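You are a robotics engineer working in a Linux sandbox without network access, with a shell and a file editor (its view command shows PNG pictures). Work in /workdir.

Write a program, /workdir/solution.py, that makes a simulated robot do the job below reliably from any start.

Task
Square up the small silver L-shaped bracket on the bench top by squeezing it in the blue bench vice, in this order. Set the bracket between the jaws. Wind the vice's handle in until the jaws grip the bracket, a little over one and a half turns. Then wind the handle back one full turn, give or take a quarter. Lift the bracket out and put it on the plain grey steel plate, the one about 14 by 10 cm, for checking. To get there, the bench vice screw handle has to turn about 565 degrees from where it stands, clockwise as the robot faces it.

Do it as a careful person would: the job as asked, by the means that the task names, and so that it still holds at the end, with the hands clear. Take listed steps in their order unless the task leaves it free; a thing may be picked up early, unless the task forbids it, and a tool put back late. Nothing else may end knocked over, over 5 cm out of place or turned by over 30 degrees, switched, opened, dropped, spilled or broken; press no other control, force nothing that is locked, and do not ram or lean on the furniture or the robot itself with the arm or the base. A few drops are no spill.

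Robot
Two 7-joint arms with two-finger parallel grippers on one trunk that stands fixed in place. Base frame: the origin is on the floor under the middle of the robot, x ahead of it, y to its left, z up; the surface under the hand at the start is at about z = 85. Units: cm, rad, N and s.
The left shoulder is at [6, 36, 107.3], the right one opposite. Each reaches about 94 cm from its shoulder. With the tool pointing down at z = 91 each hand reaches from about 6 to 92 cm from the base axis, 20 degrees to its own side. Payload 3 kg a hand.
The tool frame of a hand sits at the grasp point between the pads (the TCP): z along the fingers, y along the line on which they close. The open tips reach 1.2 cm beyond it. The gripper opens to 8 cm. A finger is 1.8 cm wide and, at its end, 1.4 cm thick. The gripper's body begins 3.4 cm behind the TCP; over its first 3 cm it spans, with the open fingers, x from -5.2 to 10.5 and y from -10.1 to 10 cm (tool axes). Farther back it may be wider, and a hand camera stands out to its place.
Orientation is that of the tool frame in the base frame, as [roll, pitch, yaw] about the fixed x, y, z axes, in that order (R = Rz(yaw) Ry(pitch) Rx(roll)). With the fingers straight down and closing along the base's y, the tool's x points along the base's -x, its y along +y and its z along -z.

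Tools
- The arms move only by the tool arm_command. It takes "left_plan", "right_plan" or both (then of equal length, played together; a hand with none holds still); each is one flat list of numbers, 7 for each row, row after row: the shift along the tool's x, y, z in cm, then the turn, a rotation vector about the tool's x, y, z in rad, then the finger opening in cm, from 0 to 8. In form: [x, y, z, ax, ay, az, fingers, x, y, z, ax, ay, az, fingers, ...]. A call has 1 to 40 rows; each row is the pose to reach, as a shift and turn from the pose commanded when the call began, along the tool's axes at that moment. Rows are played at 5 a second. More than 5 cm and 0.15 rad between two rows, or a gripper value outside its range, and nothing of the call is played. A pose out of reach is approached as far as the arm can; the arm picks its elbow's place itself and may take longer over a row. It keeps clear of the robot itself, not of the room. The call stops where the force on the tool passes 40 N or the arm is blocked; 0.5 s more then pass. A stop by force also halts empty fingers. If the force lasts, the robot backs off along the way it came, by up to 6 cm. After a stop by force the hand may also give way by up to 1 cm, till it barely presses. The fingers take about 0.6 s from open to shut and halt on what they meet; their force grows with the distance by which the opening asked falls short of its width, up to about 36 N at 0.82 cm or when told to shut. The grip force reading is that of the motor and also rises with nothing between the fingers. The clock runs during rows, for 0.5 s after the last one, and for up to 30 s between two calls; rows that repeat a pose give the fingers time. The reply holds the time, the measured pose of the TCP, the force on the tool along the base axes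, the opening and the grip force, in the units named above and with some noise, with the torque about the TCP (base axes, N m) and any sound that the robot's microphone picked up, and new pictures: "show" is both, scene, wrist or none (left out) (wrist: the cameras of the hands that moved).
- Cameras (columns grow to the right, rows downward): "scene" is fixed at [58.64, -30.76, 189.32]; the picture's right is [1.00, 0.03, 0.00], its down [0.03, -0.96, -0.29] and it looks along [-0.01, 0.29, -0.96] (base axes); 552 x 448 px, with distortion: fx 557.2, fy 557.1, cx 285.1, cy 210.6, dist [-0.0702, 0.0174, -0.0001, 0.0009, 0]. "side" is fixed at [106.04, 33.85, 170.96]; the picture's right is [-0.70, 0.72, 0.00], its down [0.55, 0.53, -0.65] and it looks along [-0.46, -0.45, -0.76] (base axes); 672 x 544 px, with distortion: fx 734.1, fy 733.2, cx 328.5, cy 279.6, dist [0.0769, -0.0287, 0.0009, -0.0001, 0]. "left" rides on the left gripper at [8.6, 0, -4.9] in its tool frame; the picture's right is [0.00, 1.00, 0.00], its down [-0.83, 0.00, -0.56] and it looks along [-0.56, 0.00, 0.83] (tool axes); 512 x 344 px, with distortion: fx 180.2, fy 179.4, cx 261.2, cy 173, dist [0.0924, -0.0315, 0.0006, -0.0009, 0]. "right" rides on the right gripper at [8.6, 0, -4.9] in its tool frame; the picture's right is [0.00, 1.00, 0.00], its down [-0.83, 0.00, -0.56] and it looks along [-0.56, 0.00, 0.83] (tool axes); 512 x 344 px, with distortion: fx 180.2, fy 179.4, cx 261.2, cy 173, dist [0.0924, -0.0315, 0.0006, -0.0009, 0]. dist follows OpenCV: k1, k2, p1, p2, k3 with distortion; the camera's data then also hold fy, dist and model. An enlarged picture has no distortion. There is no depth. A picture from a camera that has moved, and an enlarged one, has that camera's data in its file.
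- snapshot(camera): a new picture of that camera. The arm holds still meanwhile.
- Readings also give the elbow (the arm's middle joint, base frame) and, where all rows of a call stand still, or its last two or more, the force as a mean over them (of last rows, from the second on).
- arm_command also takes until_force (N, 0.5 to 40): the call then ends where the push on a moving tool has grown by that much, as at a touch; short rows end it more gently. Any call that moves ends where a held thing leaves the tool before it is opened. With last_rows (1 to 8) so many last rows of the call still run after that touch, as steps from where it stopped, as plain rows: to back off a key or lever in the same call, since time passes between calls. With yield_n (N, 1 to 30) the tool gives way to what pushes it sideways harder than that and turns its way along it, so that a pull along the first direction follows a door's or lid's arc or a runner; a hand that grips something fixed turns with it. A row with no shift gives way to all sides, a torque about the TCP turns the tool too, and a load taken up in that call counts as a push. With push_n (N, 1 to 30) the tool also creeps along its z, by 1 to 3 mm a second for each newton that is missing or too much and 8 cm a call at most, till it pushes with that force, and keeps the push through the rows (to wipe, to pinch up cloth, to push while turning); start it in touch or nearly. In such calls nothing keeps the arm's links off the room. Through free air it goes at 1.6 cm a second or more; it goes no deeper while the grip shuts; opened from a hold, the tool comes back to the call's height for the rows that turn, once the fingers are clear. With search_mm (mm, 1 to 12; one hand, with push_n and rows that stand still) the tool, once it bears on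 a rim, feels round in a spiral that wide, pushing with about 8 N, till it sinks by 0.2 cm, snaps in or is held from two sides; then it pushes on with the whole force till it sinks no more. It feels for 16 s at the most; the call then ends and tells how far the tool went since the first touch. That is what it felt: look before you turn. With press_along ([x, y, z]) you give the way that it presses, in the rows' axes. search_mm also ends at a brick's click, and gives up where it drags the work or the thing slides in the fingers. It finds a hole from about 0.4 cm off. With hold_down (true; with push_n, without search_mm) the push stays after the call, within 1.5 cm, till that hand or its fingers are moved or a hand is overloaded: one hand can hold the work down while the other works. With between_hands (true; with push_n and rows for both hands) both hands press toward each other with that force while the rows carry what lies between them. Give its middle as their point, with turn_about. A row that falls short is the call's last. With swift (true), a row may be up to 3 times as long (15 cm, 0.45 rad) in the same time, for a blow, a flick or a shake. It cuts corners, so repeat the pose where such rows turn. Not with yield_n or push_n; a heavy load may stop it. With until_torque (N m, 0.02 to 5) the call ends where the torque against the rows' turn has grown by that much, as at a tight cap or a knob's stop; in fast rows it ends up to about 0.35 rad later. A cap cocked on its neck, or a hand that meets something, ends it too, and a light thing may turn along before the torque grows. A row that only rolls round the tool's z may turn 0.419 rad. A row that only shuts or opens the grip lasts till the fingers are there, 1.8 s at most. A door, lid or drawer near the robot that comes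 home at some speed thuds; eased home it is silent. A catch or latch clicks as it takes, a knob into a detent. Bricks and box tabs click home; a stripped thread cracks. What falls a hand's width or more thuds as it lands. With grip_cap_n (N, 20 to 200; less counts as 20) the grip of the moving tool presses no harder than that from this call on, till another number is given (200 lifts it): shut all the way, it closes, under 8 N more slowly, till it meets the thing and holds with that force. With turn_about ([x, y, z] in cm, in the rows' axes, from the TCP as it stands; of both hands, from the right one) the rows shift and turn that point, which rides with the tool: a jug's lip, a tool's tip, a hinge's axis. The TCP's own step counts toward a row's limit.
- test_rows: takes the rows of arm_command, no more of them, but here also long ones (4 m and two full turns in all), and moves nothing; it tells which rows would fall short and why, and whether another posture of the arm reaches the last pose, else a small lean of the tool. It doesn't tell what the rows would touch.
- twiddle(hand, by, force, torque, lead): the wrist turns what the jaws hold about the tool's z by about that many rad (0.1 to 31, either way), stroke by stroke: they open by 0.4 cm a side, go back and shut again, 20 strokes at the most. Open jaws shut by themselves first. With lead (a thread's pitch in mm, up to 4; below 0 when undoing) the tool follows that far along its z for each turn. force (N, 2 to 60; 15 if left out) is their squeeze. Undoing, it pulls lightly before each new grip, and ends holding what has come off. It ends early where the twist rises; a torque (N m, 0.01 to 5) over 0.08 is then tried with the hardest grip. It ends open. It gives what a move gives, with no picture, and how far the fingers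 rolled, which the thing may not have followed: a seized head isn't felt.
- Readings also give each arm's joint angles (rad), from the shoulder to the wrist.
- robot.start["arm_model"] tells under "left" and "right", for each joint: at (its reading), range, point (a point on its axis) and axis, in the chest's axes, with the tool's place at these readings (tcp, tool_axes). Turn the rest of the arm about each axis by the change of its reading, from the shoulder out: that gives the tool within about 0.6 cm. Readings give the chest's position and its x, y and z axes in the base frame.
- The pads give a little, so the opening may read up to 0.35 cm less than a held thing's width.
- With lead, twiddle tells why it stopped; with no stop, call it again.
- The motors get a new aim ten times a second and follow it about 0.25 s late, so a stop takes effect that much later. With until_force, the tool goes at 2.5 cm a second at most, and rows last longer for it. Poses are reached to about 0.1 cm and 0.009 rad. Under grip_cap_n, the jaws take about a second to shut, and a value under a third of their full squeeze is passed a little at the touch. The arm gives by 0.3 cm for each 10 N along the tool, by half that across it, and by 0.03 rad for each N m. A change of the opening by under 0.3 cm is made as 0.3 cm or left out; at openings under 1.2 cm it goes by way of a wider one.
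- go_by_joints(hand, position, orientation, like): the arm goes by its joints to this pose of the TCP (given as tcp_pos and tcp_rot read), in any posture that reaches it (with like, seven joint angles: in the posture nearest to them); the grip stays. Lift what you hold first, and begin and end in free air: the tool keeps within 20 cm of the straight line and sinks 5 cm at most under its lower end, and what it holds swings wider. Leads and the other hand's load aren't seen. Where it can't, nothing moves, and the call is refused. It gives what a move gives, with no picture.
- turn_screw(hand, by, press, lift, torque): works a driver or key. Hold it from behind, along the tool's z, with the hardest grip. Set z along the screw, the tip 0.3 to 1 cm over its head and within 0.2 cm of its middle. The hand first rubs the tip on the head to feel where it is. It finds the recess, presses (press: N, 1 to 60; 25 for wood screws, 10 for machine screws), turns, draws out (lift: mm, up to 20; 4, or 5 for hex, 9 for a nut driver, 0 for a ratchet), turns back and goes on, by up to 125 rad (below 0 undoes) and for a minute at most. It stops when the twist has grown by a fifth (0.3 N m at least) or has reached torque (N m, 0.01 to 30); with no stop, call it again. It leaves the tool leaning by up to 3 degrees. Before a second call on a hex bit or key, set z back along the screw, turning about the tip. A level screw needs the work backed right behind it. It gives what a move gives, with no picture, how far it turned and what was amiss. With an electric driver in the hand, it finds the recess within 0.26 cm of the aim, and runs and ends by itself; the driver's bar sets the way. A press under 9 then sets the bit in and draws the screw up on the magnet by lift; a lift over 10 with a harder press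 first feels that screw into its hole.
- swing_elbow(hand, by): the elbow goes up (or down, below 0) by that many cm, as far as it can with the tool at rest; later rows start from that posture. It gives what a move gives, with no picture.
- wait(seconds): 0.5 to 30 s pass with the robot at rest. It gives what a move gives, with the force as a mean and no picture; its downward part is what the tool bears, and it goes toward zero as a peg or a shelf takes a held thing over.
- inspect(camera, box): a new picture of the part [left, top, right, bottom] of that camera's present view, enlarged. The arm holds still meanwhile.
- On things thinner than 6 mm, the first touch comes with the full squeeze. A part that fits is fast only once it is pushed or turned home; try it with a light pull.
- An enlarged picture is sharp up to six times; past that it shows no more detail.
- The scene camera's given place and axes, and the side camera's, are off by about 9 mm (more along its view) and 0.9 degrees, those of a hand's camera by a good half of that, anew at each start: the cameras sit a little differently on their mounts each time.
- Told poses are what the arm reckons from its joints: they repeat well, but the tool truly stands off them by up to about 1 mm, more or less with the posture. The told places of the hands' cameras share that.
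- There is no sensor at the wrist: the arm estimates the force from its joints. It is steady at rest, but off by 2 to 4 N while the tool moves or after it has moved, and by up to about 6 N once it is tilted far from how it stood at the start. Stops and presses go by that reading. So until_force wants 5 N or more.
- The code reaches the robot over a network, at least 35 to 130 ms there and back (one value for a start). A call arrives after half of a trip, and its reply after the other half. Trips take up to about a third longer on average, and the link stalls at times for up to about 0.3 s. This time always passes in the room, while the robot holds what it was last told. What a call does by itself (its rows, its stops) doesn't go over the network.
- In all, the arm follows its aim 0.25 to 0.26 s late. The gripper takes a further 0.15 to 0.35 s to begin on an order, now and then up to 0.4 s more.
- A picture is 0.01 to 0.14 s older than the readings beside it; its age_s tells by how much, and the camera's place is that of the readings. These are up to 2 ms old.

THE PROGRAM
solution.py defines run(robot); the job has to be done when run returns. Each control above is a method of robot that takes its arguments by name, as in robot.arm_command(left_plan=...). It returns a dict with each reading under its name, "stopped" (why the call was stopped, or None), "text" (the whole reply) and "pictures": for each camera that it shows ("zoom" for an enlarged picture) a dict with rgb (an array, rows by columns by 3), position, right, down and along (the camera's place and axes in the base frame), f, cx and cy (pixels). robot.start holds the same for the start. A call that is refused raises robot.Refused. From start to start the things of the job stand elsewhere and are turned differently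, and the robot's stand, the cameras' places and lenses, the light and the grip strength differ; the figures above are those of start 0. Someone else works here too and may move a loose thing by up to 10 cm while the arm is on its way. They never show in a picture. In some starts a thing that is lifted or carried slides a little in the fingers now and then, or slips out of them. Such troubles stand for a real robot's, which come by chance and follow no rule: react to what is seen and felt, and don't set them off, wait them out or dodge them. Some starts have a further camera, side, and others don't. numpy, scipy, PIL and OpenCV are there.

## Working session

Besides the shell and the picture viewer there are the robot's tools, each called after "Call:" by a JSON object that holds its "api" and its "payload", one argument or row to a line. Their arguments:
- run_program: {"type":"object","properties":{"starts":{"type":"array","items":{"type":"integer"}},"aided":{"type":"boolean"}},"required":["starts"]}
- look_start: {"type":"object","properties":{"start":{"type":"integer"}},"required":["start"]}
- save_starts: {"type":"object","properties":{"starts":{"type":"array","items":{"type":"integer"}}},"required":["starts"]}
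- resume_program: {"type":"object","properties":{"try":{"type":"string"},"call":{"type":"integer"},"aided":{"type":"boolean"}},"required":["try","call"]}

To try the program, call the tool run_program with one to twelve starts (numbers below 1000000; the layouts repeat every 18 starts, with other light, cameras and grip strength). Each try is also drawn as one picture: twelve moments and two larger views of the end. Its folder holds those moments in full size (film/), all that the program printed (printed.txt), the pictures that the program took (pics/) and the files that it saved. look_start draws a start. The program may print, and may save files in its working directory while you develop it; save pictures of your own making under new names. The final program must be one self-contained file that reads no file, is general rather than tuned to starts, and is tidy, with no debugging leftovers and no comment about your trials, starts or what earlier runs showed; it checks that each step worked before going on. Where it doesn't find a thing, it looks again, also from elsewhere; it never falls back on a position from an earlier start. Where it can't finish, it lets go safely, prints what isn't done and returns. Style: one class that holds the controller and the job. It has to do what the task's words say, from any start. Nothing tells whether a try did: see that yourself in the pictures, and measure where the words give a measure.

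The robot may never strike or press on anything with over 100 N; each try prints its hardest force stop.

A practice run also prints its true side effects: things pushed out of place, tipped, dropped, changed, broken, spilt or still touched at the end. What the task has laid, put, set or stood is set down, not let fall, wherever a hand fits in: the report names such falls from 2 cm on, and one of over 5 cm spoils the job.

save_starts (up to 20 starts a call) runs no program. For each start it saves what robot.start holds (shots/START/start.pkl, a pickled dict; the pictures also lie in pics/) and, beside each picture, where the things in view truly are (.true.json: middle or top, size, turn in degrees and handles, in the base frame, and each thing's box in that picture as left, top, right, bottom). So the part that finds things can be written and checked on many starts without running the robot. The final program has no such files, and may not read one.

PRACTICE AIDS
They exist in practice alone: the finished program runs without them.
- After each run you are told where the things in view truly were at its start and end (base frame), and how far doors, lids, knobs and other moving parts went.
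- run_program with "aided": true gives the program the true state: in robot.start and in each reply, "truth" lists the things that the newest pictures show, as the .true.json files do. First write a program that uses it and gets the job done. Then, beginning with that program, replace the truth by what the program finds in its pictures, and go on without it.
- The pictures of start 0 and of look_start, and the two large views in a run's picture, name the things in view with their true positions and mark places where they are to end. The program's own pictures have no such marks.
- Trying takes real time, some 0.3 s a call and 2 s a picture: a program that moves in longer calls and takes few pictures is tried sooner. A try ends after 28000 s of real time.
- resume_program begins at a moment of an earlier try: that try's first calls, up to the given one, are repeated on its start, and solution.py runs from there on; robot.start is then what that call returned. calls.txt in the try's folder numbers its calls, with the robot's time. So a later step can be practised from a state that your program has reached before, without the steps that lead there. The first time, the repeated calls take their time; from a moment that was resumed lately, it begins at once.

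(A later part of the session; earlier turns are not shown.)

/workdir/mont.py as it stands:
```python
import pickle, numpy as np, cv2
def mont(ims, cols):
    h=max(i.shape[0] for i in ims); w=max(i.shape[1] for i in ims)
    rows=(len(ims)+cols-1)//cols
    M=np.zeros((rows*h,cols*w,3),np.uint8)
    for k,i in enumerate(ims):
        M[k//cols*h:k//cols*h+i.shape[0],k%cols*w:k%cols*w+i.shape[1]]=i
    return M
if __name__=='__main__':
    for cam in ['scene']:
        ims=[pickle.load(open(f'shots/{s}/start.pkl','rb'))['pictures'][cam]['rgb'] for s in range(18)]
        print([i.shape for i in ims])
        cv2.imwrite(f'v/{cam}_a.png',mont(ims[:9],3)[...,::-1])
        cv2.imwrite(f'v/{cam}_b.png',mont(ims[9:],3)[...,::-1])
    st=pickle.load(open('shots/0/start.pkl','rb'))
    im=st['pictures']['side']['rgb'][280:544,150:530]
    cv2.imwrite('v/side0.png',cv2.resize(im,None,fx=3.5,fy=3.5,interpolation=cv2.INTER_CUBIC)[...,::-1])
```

View /workdir/v/a.png

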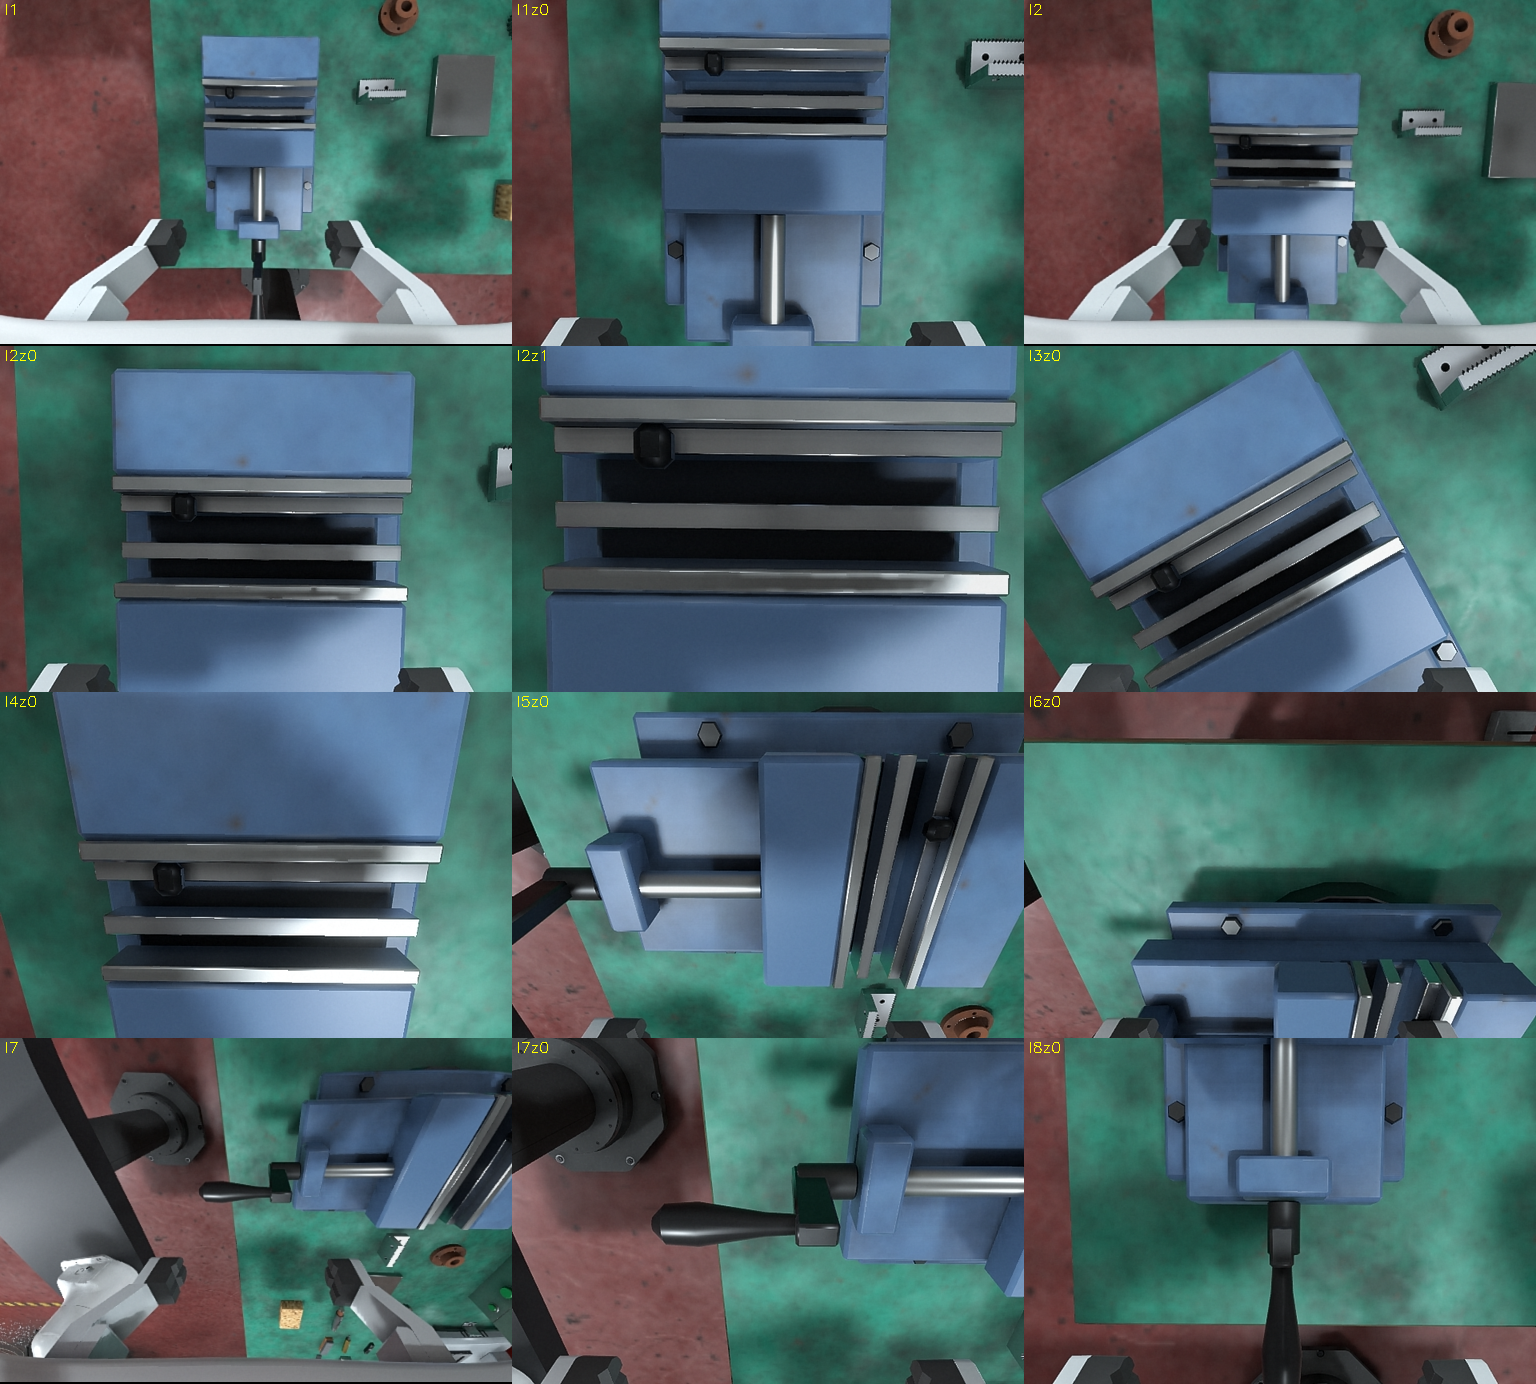

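View /workdir/v/b.png

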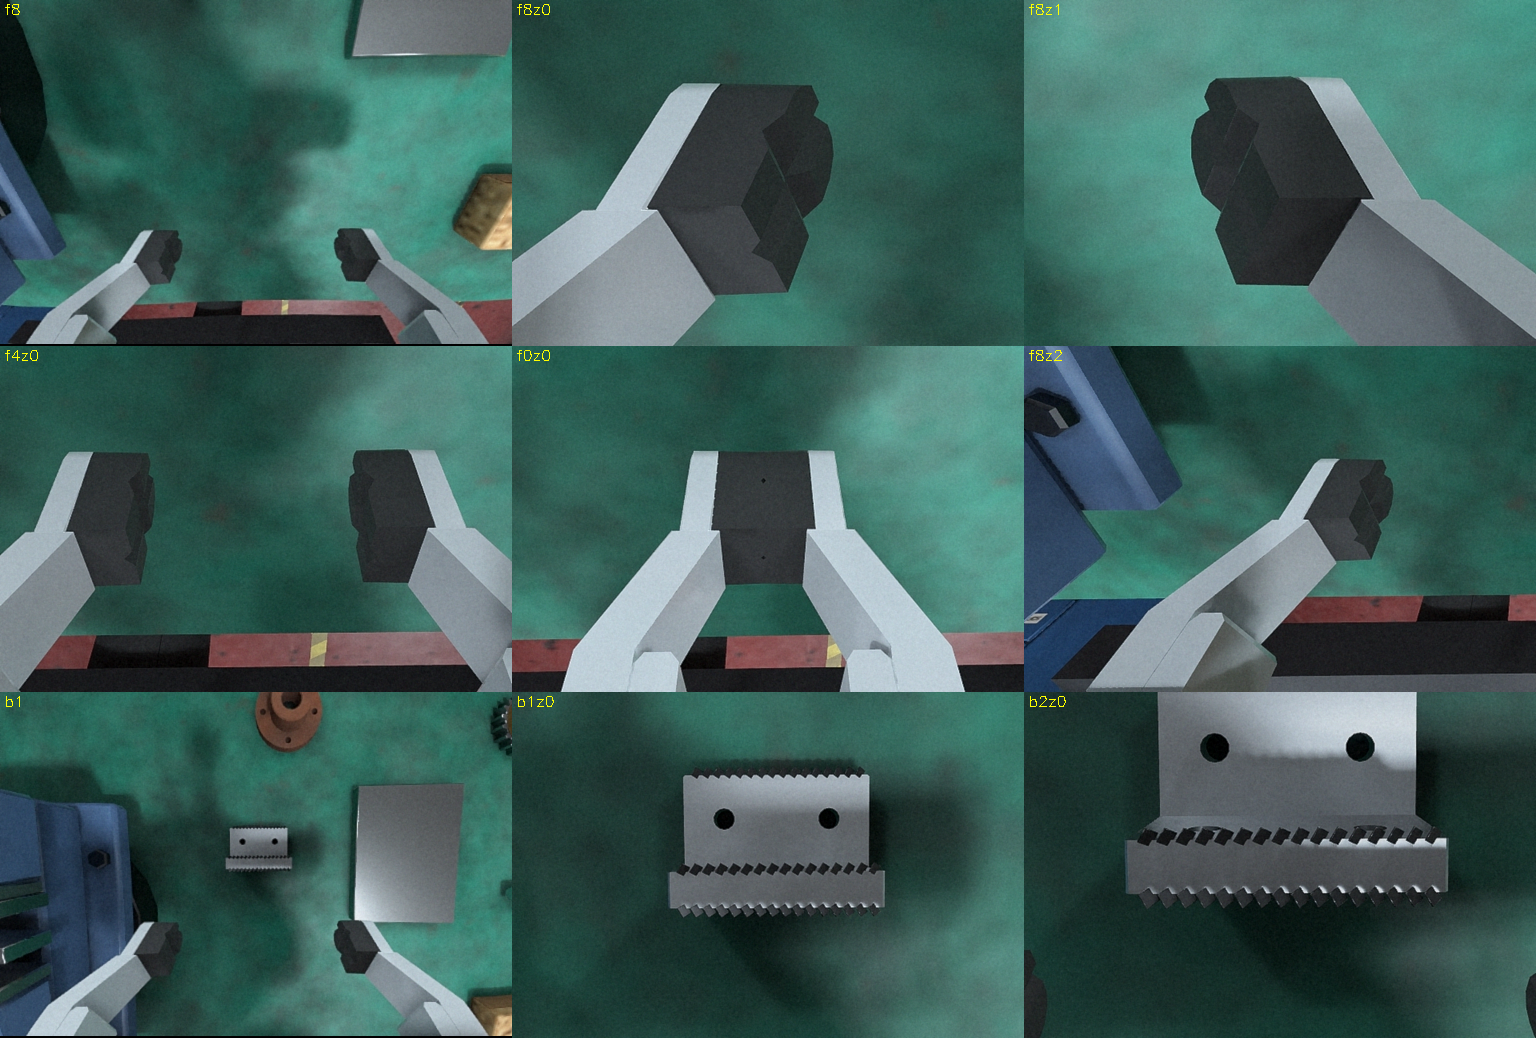

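View /workdir/v/c.png

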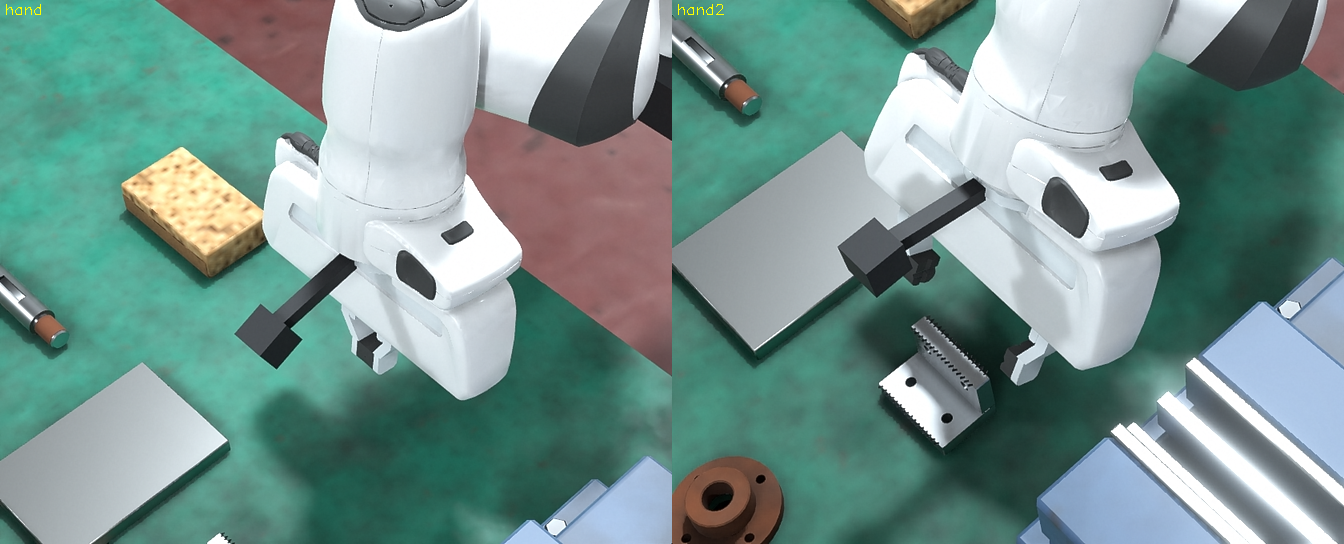

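```bash
cd /workdir; cat > geo.py <<'E'
import numpy as np, cv2, pickle
from scipy.spatial.transform import Rotation as Rot
from scipy.optimize import least_squares
class Cam:
    def __init__(s,p,d=None):
        s.rgb=p['rgb']; s.R0=np.stack([p['right'],p['down'],p['along']],1); s.R0=Rot.from_matrix(s.R0).as_matrix(); s.p0=np.array(p['position'],float)
        s.f=p['f']; s.fy=p.get('fy',p['f']); s.c=np.array([p['cx'],p['cy']]); s.dist=np.array(p.get('dist',np.zeros(5)),float)
        s.K=np.array([[s.f,0,s.c[0]],[0,s.fy,s.c[1]],[0,0,1]]); s.set(np.zeros(6) if d is None else d)
    def set(s,d):
        s.R=s.R0@Rot.from_rotvec(d[3:]).as_matrix(); s.p=s.p0+s.R0@d[:3]
    def proj(s,P):
        q=(np.atleast_2d(P)-s.p)@s.R; x=q[:,0]/q[:,2]; y=q[:,1]/q[:,2]
        k1,k2,p1,p2,k3=s.dist; r=x*x+y*y; k=1+r*(k1+r*(k2+r*k3))
        return np.stack([s.f*(x*k+2*p1*x*y+p2*(r+2*x*x))+s.c[0], s.fy*(y*k+p1*(r+2*y*y)+2*p2*x*y)+s.c[1]],1)
    def norm(s,uv):
        return cv2.undistortPointsIter(np.array(uv,float).reshape(-1,1,2),s.K,s.dist,None,None,(3,50,1e-9)).reshape(-1,2)
    def rays(s,uv):
        n=s.norm(uv); return np.c_[n,np.ones(len(n))]@s.R.T
    def onz(s,uv,z):
        r=s.rays(uv); return s.p+r*((z-s.p[2])/r[:,2])[:,None]
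    def ortho(s,x0,x1,y0,y1,z,k):
        X,Y=np.meshgrid(np.arange(x1,x0,-1/k),np.arange(y1,y0,-1/k),indexing='ij')
        uv=s.proj(np.c_[X.ravel(),Y.ravel(),np.full(X.size,z)]).astype(np.float32)
        return cv2.remap(s.rgb,uv[:,0].reshape(X.shape),uv[:,1].reshape(X.shape),cv2.INTER_LINEAR)
def tri(cams,uvs):
    A=np.zeros((3,3)); b=np.zeros(3)
    for c,u in zip(cams,uvs):
        r=c.rays([u])[0]; r/=np.linalg.norm(r); M=np.eye(3)-np.outer(r,r); A+=M; b+=M@c.p
    return np.linalg.solve(A,b)
def handeye(pics,verbose=True):
    cams=[Cam(p) for p in pics]; sift=cv2.SIFT_create(contrastThreshold=0.008)
    F=[]
    for c in cams:
        k,d=sift.detectAndCompute(cv2.cvtColor(c.rgb,cv2.COLOR_RGB2GRAY),None)
        uv=np.array([q.pt for q in k])-0.25; F.append((np.c_[c.norm(uv),np.ones(len(uv))],d,np.array([q.size for q in k])))
    M=[]
    for i in range(len(cams)):
        for j in range(i):
            if np.linalg.norm(cams[i].p-cams[j].p)<2: continue
            ms=[m for m,n in cv2.BFMatcher().knnMatch(F[i][1],F[j][1],k=2) if m.distance<.7*n.distance]
            if len(ms)>5: M.append((i,j,F[i][0][[m.queryIdx for m in ms]],F[j][0][[m.trainIdx for m in ms]]))
    def res(d):
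        for c in cams:c.set(d)
        out=[]
        for i,j,a,b in M:
            ra=a@cams[i].R.T; rb=b@cams[j].R.T; ra/=np.linalg.norm(ra,axis=1)[:,None]; rb/=np.linalg.norm(rb,axis=1)[:,None]
            t=cams[j].p-cams[i].p; na=np.cross(t,ra); nb=np.cross(t,rb)
            out.append((na*rb).sum(1)/np.sqrt((na**2).sum(1)+(nb**2).sum(1))*300)
        return np.concatenate(out)
    d=np.zeros(6)
    for fs in (5,2,.7,.4):
        r=least_squares(res,d,loss='cauchy',f_scale=fs,x_scale=[.5]*3+[.01]*3); d=r.x
    if verbose: print('handeye',d[:3].round(3),np.degrees(d[3:]).round(3),len(r.fun),(abs(r.fun)<.5).sum(),np.median(abs(r.fun)))
    return d
E
cat > t1.py <<'E'
from geo import *
from mont import mont
S=pickle.load(open('runs/003_start0/saved.pkl','rb'))
d=handeye([S[k] for k in S if k[0]=='l'])
handeye([S[k] for k in S if k[0]=='l' and 'z' not in k])
handeye([S[k] for k in S if k[0]=='l' and 'z' in k])
np.save('dl.npy',d)
for k in ['l1','l2z0','l2z1']: print({a:b for a,b in S[k].items() if a!='rgb'})
def grid(im,x0,x1,y0,y1,k):
    im=im.copy()
    for x in np.arange(np.ceil(x0),x1):
        v=int(round((x1-x)*k)); cv2.line(im,(0,v),(12,v),(255,255,0)); cv2.putText(im,'%d'%x,(14,v+4),0,.4,(255,255,0))
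    for y in np.arange(np.ceil(y0),y1):
        u=int(round((y1-y)*k)); cv2.line(im,(u,0),(u,10),(255,255,0)); cv2.putText(im,'%d'%y,(u-5,22),0,.4,(255,255,0))
    return im
box=(70,90,1,19)
ims=[grid(Cam(S[n],d).ortho(*box,z,30),*box,30) for z in (97,95.3) for n in ('l2z0','l4z0','l5z0')]
cv2.imwrite('v/a.png',mont(ims,3)[...,::-1])
E
python3 t1.py
```

```text
handeye [ 0.359  0.72  -0.538] [-0.037 -0.198 -0.625] 3567 1391 3.8785894719429153
handeye [ 0.362  0.737 -0.511] [-0.046 -0.149 -0.645] 1814 1038 0.36365961045953066
handeye [ 0.444  0.758 -0.685] [-0.012 -0.45  -0.545] 515 161 22.340663235651473
{'position': array([ 73.06,   9.98, 120.5 ]), 'right': array([ 0.0013, -1.    ,  0.0032]), 'down': array([-0.9971, -0.0011,  0.0761]), 'along': array([-0.0761, -0.0032, -0.9971]), 'f': 180.2, 'cx': 261.2, 'cy': 173.0, 'fy': 179.4, 'dist': array([ 0.0924, -0.0315,  0.0006, -0.0009,  0.    ]), 'model': 'radial', 'age_s': 0.044, 'tool': (array([ 68.04,  10.  , 112.04]), array([[ 8.66821951e-01,  1.20587743e-03,  4.98616337e-01],
       [ 1.73364621e-03, -9.99998320e-01, -5.95422098e-04],
       [ 4.98614781e-01,  1.38054927e-03, -8.66822585e-01]])), 'gap': 7.99}
{'position': array([ 80.06,  10.04, 114.45]), 'right': array([ 0.0024, -1.    ,  0.0023]), 'down': array([-0.997 , -0.0023,  0.0764]), 'along': array([-0.0764, -0.0025, -0.9971]), 'f': 368.5, 'cx': 265.2, 'cy': 225.5, 'age_s': 0.024, 'tool': (array([ 75.05,  10.08, 106.04]), array([[ 8.66816750e-01,  3.20587033e-03,  4.98616531e-01],
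       [ 3.46728549e-03, -9.99993908e-01,  4.01811102e-04],
       [ 4.98614781e-01,  1.38054927e-03, -8.66822585e-01]])), 'gap': 7.99}
{'position': array([ 80.03,  10.01, 114.38]), 'right': array([ 0.0024, -1.    ,  0.0022]), 'down': array([-0.997 , -0.0022,  0.0764]), 'along': array([-0.0764, -0.0024, -0.997 ]), 'f': 584.2, 'cx': 271.7, 'cy': 203.0, 'age_s': 0.041, 'tool': (array([ 75.05,  10.08, 106.04]), array([[ 8.66816750e-01,  3.20587033e-03,  4.98616531e-01],
       [ 3.46728549e-03, -9.99993908e-01,  4.01811102e-04],
       [ 4.98614781e-01,  1.38054927e-03, -8.66822585e-01]])), 'gap': 7.99}
```

View /workdir/v/a.png

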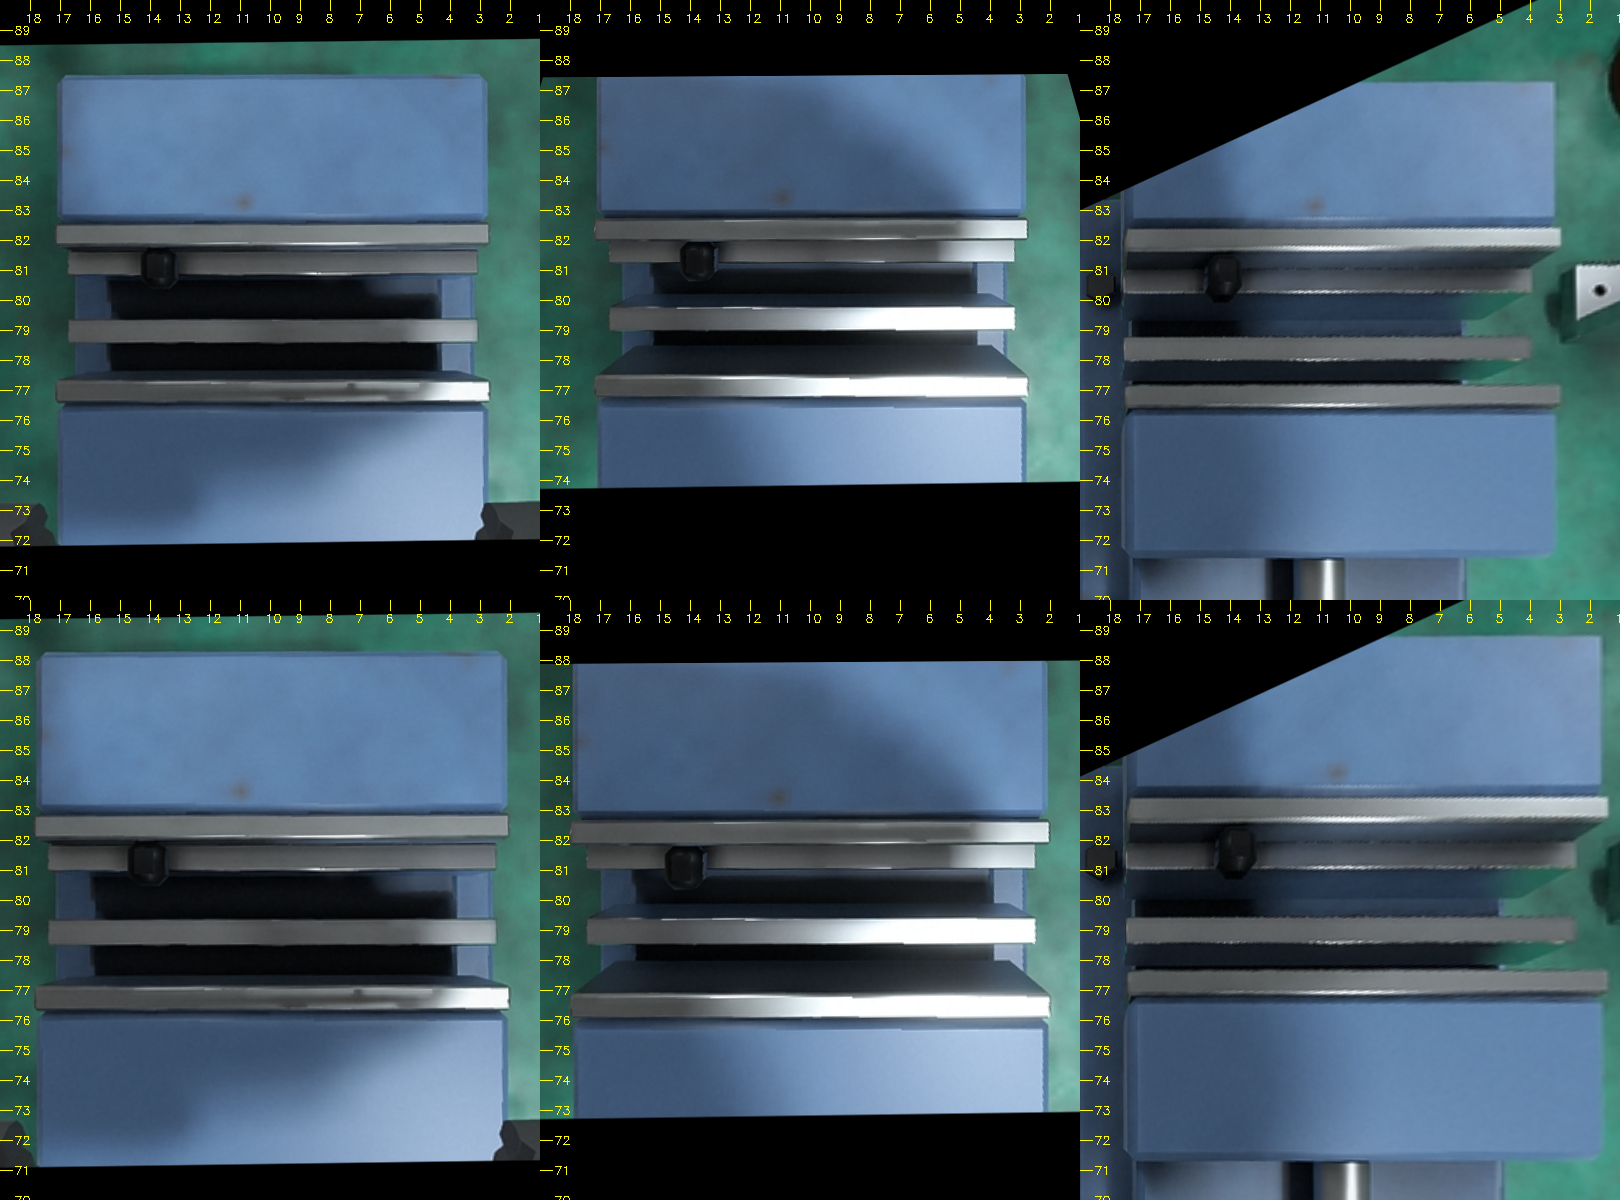

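```bash
cd /workdir; cat >> geo.py <<'E'
def grid(im,x0,x1,y0,y1,k,st=1):
    im=im.copy()
    for x in np.arange(np.ceil(x0),x1,st):
        v=int(round((x1-x)*k)); cv2.line(im,(0,v),(12,v),(255,255,0)); cv2.putText(im,'%d'%x,(14,v+4),0,.4,(255,255,0))
    for y in np.arange(np.ceil(y0),y1,st):
        u=int(round((y1-y)*k)); cv2.line(im,(u,0),(u,10),(255,255,0)); cv2.putText(im,'%d'%y,(u-5,22),0,.4,(255,255,0))
    return im
E
cat > t2.py <<'E'
from geo import *
from mont import mont
from scipy.signal import find_peaks
S=pickle.load(open('runs/003_start0/saved.pkl','rb')); d=np.load('dl.npy')
for z in (96.3,96.5,96.7,95.3):
  print('z',z)
  for n in ('l1z0','l2z0','l2z1','l3z0','l4z0','l5z0'):
    c=Cam(S[n],d); im=c.ortho(70,90,5,9,z,100).astype(float).mean(1)
    g=np.linalg.norm(np.gradient(im,axis=0),axis=1); pk=find_peaks(g,height=1.2,distance=12)[0]
    print(n,'x',(90-pk/100).round(2))
  for n in ('l1z0','l2z0','l2z1','l3z0','l4z0','l5z0'):
    c=Cam(S[n],d); o=[]
    for xa,xb in ((82.1,82.4),(84,86),(73,75),(78.8,79.2)):
        im=c.ortho(xa,xb,0,20,z,100).astype(float).mean(0)
        g=np.linalg.norm(np.gradient(im,axis=0),axis=1); o.append((round(20-np.argmax(g[100:400])/100-1,2),round(4-np.argmax(g[1600:1900])/100,2)))
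    print(n,'y',[(float(a),float(b)) for a,b in o])
box=(46,92,-2,22)
ims=[grid(Cam(S[n],d).ortho(*box,z,16),*box,16,2) for n,z in (('l1',92.5),('l1z0',92.5),('l8z0',92.5),('l5z0',92.5))]
cv2.imwrite('v/a.png',mont(ims,4)[...,::-1])
# side elevation on plane y=10
def elev(c,x0,x1,z0,z1,y,k):
    Z,X=np.meshgrid(np.arange(z1,z0,-1/k),np.arange(x0,x1,1/k),indexing='ij')
    uv=c.proj(np.c_[X.ravel(),np.full(X.size,y),Z.ravel()]).astype(np.float32)
    im=cv2.remap(c.rgb,uv[:,0].reshape(X.shape),uv[:,1].reshape(X.shape),cv2.INTER_LINEAR)
    for x in np.arange(x0,x1): u=int((x-x0)*k); cv2.line(im,(u,0),(u,8),(255,255,0)); cv2.putText(im,'%d'%x,(u-8,20),0,.35,(255,255,0))
    for z in np.arange(z0,z1): v=int((z1-z)*k); cv2.line(im,(0,v),(8,v),(255,255,0)); cv2.putText(im,'%d'%z,(10,v+4),0,.35,(255,255,0))
    return im
box=(46,66,5,15)
ims=[elev(Cam(S['l7z0'],d),46,66,89,104,10,36),elev(Cam(S['l6z0'],d),58,90,84,99,17.5,26),grid(Cam(S['l8z0'],d).ortho(*box,100,30),*box,30),grid(Cam(S['l7z0'],d).ortho(*box,100,30),*box,30)]
cv2.imwrite('v/b.png',mont(ims,2)[...,::-1])
E
python3 t2.py
```

```text
z 96.3
l1z0 x [85.1  82.99 82.67 82.55 82.06 81.86 81.72 81.54 81.42 81.04 80.72 80.53
 79.93 79.39 79.19 79.07 78.36 78.24 77.73 77.26 77.13 76.68 76.55 76.4
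 76.22 71.52 71.23]
l2z0 x [89.01 87.85 87.69 83.04 82.9  82.76 82.64 81.96 81.79 81.64 81.51 81.06
 80.91 80.74 80.28 79.36 78.58 77.61 77.38 77.2  77.   76.68 76.53 76.39
 76.17 71.67]
l2z1 x [84.32 83.02 82.76 82.62 81.95 81.75 80.92 80.72 80.27 79.35 78.57 77.59
 77.33 77.19 77.06 76.91 76.53 76.39 76.16 73.28]
l3z0 x [87.84 87.67 83.03 82.77 82.63 82.1  81.95 81.71 81.45 81.05 80.92 80.74
 80.25 80.06 79.36 79.21 78.68 78.55 77.61 77.18 77.   76.52 76.38 76.16
 71.48 71.3 ]
l4z0 x [87.7  82.88 82.65 82.51 82.13 81.99 81.67 81.35 81.19 80.98 80.83 80.09
 79.75 79.61 78.84 78.7  78.3  77.41 77.18 76.52 76.34 76.13 73.47]
l5z0 x [87.91 83.2  82.94 82.82 82.19 82.05 81.74 81.38 81.11 80.59 79.64 79.05
 78.26 78.13 77.55 77.4  77.24 76.65 76.53 76.36 71.65 71.38]
l1z0 y [(17.4, 2.46), (17.41, 2.47), (17.39, 2.67), (17.03, 2.74)]
l2z0 y [(17.41, 2.48), (17.21, 2.49), (17.38, 2.65), (17.01, 2.84)]
l2z1 y [(18.3, 2.18), (18.26, 2.27), (18.49, 1.81), (18.38, 2.03)]
l3z0 y [(17.49, 2.52), (17.43, 2.37), (19.0, 2.71), (16.92, 2.79)]
l4z0 y [(17.55, 2.49), (17.45, 2.52), (17.43, 2.67), (17.0, 2.91)]
l5z0 y [(17.62, 2.36), (17.17, 2.57), (17.62, 2.44), (17.52, 2.41)]
z 96.5
l1z0 x [85.   82.9  82.59 82.47 81.98 81.78 81.66 81.47 81.35 81.12 80.97 80.66
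 80.47 79.87 79.33 79.14 79.02 78.31 78.19 77.68 77.22 77.09 76.64 76.51
 76.37 76.19 71.53 71.24]
l2z0 x [88.91 87.76 87.6  83.   82.86 82.73 82.6  81.93 81.76 81.61 81.49 80.93
 80.72 80.26 79.36 78.59 77.63 77.4  77.22 77.02 76.71 76.56 76.42 76.2
 71.76]
l2z1 x [84.26 82.98 82.72 82.59 81.92 81.72 80.9  80.71 80.26 79.35 78.58 77.61
 77.35 77.21 77.08 76.94 76.56 76.42 76.19 73.35]
l3z0 x [87.75 87.59 82.99 82.74 82.6  82.07 81.92 81.68 81.42 81.03 80.9  80.73
 80.24 80.05 79.36 79.2  78.69 78.56 77.63 77.2  77.02 76.55 76.41 76.19
 71.57 71.38]
l4z0 x [87.65 82.89 82.66 82.52 82.15 82.   81.69 81.37 81.22 81.01 80.86 80.13
 79.8  79.66 78.89 78.76 78.36 77.48 77.26 76.6  76.43 76.21 73.59]
l5z0 x [87.73 83.08 82.7  82.08 81.94 81.63 81.28 81.02 80.49 79.56 78.97 78.19
 78.06 77.49 77.33 77.18 76.6  76.48 76.32 71.66 71.39]
l1z0 y [(17.33, 2.53), (17.36, 2.53), (17.33, 2.74), (16.96, 2.77)]
l2z0 y [(17.33, 2.56), (17.13, 2.56), (17.3, 2.72), (16.94, 2.91)]
l2z1 y [(18.21, 2.26), (18.17, 2.35), (18.4, 1.9), (18.28, 2.12)]
l3z0 y [(17.37, 2.58), (17.32, 2.43), (19.0, 2.76), (16.82, 2.83)]
l4z0 y [(17.45, 2.57), (17.36, 2.61), (17.34, 2.75), (16.91, 2.99)]
l5z0 y [(17.63, 2.55), (17.19, 2.76), (17.62, 2.63), (17.26, 2.56)]
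z 96.7
l1z0 x [84.89 82.81 82.51 82.39 82.02 81.9  81.7  81.58 81.39 81.27 81.05 80.9
 80.59 80.4  79.81 79.28 79.09 78.96 78.32 78.15 77.64 77.18 77.06 76.61
 76.48 76.34 76.16 71.54 71.25]
l2z0 x [88.8  87.67 87.51 82.96 82.83 82.69 82.57 81.9  81.74 81.59 81.47 81.03
 80.91 80.71 80.26 79.36 78.59 77.65 77.42 77.24 77.05 76.73 76.59 76.45
 76.24 71.84]
l2z1 x [84.21 82.94 82.69 82.55 81.89 81.7  80.88 80.69 80.25 79.35 78.58 77.63
 77.38 77.23 77.11 76.97 76.59 76.45 76.23 73.41]
l3z0 x [87.66 87.5  82.95 82.7  82.56 82.04 81.9  81.66 81.41 81.01 80.89 80.71
 80.23 80.05 79.36 79.21 78.7  78.57 77.65 77.23 77.05 76.58 76.44 76.23
 71.65 71.47]
l4z0 x [87.59 82.89 82.67 82.53 82.16 82.02 81.71 81.4  81.24 81.03 80.89 80.17
 79.84 79.7  78.94 78.81 78.42 77.55 77.33 76.68 76.51 76.3  73.7 ]
l5z0 x [87.55 82.96 82.58 81.97 81.83 81.53 81.17 80.92 80.4  79.48 78.89 78.12
 78.   77.43 77.27 77.13 76.55 76.27 71.67 71.4 ]
l1z0 y [(17.27, 2.57), (17.28, 2.58), (17.27, 2.79), (16.99, 2.85)]
l2z0 y [(17.25, 2.63), (17.05, 2.64), (17.21, 2.8), (16.86, 2.99)]
l2z1 y [(18.11, 2.34), (18.07, 2.43), (18.3, 1.98), (18.19, 2.2)]
l3z0 y [(17.26, 2.63), (17.22, 2.48), (19.0, 2.81), (16.71, 2.88)]
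l4z0 y [(17.36, 2.66), (17.27, 2.69), (17.24, 2.84), (16.82, 3.07)]
l5z0 y [(17.64, 2.73), (16.1, 2.92), (17.63, 2.82), (17.27, 2.74)]
z 95.3
l1z0 x [85.61 83.41 83.09 82.96 82.57 82.45 82.33 82.11 81.91 81.78 81.39 81.06
 80.86 80.23 79.67 79.47 79.34 78.6  78.48 77.94 77.46 77.32 76.85 76.71
 76.56 76.38 71.49 71.19]
l2z0 x [89.52 88.3  88.13 83.23 83.09 82.94 82.81 82.09 81.92 81.76 81.62 81.15
 81.03 80.81 79.36 78.54 77.51 77.27 77.08 76.87 76.53 76.37 76.22 76.
 71.26]
l2z1 x [84.58 83.21 82.94 82.8  82.21 82.09 81.88 81.   80.8  80.31 79.35 78.53
 77.5  77.22 77.07 76.93 76.5  76.38 76.23 75.98 72.95]
l3z0 x [88.29 88.11 83.22 83.09 82.94 82.8  82.24 82.08 81.96 81.82 81.13 81.
 80.81 80.29 80.09 79.47 79.35 79.19 78.64 78.5  77.51 77.06 76.87 76.36
 76.22 75.98 71.06 70.86]
l4z0 x [87.96 82.85 82.61 82.46 82.06 81.91 81.58 81.23 81.06 80.84 80.68 79.9
 79.54 79.39 79.27 78.57 78.42 78.   77.06 76.81 76.11 75.93 75.7  72.87]
l5z0 x [88.8  83.76 83.54 83.42 82.61 82.28 81.9  81.06 80.06 79.44 78.6  78.46
 77.85 77.69 77.52 77.02 76.89 76.76 76.58 71.61 71.32]
l1z0 y [(17.57, 2.15), (17.74, 2.18), (17.71, 2.39), (17.34, 2.45)]
l2z0 y [(17.84, 2.08), (17.62, 2.1), (17.79, 2.27), (17.41, 2.47)]
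l2z1 y [(18.77, 1.77), (18.72, 1.87), (18.96, 1.39), (18.84, 1.63)]
l3z0 y [(18.03, 2.26), (17.96, 2.1), (16.01, 2.46), (17.42, 2.54)]
l4z0 y [(18.02, 2.06), (17.92, 2.09), (17.89, 2.25), (17.45, 2.51)]
l5z0 y [(17.57, 2.03), (17.59, 1.65), (17.57, 1.55), (17.47, 2.52)]
```

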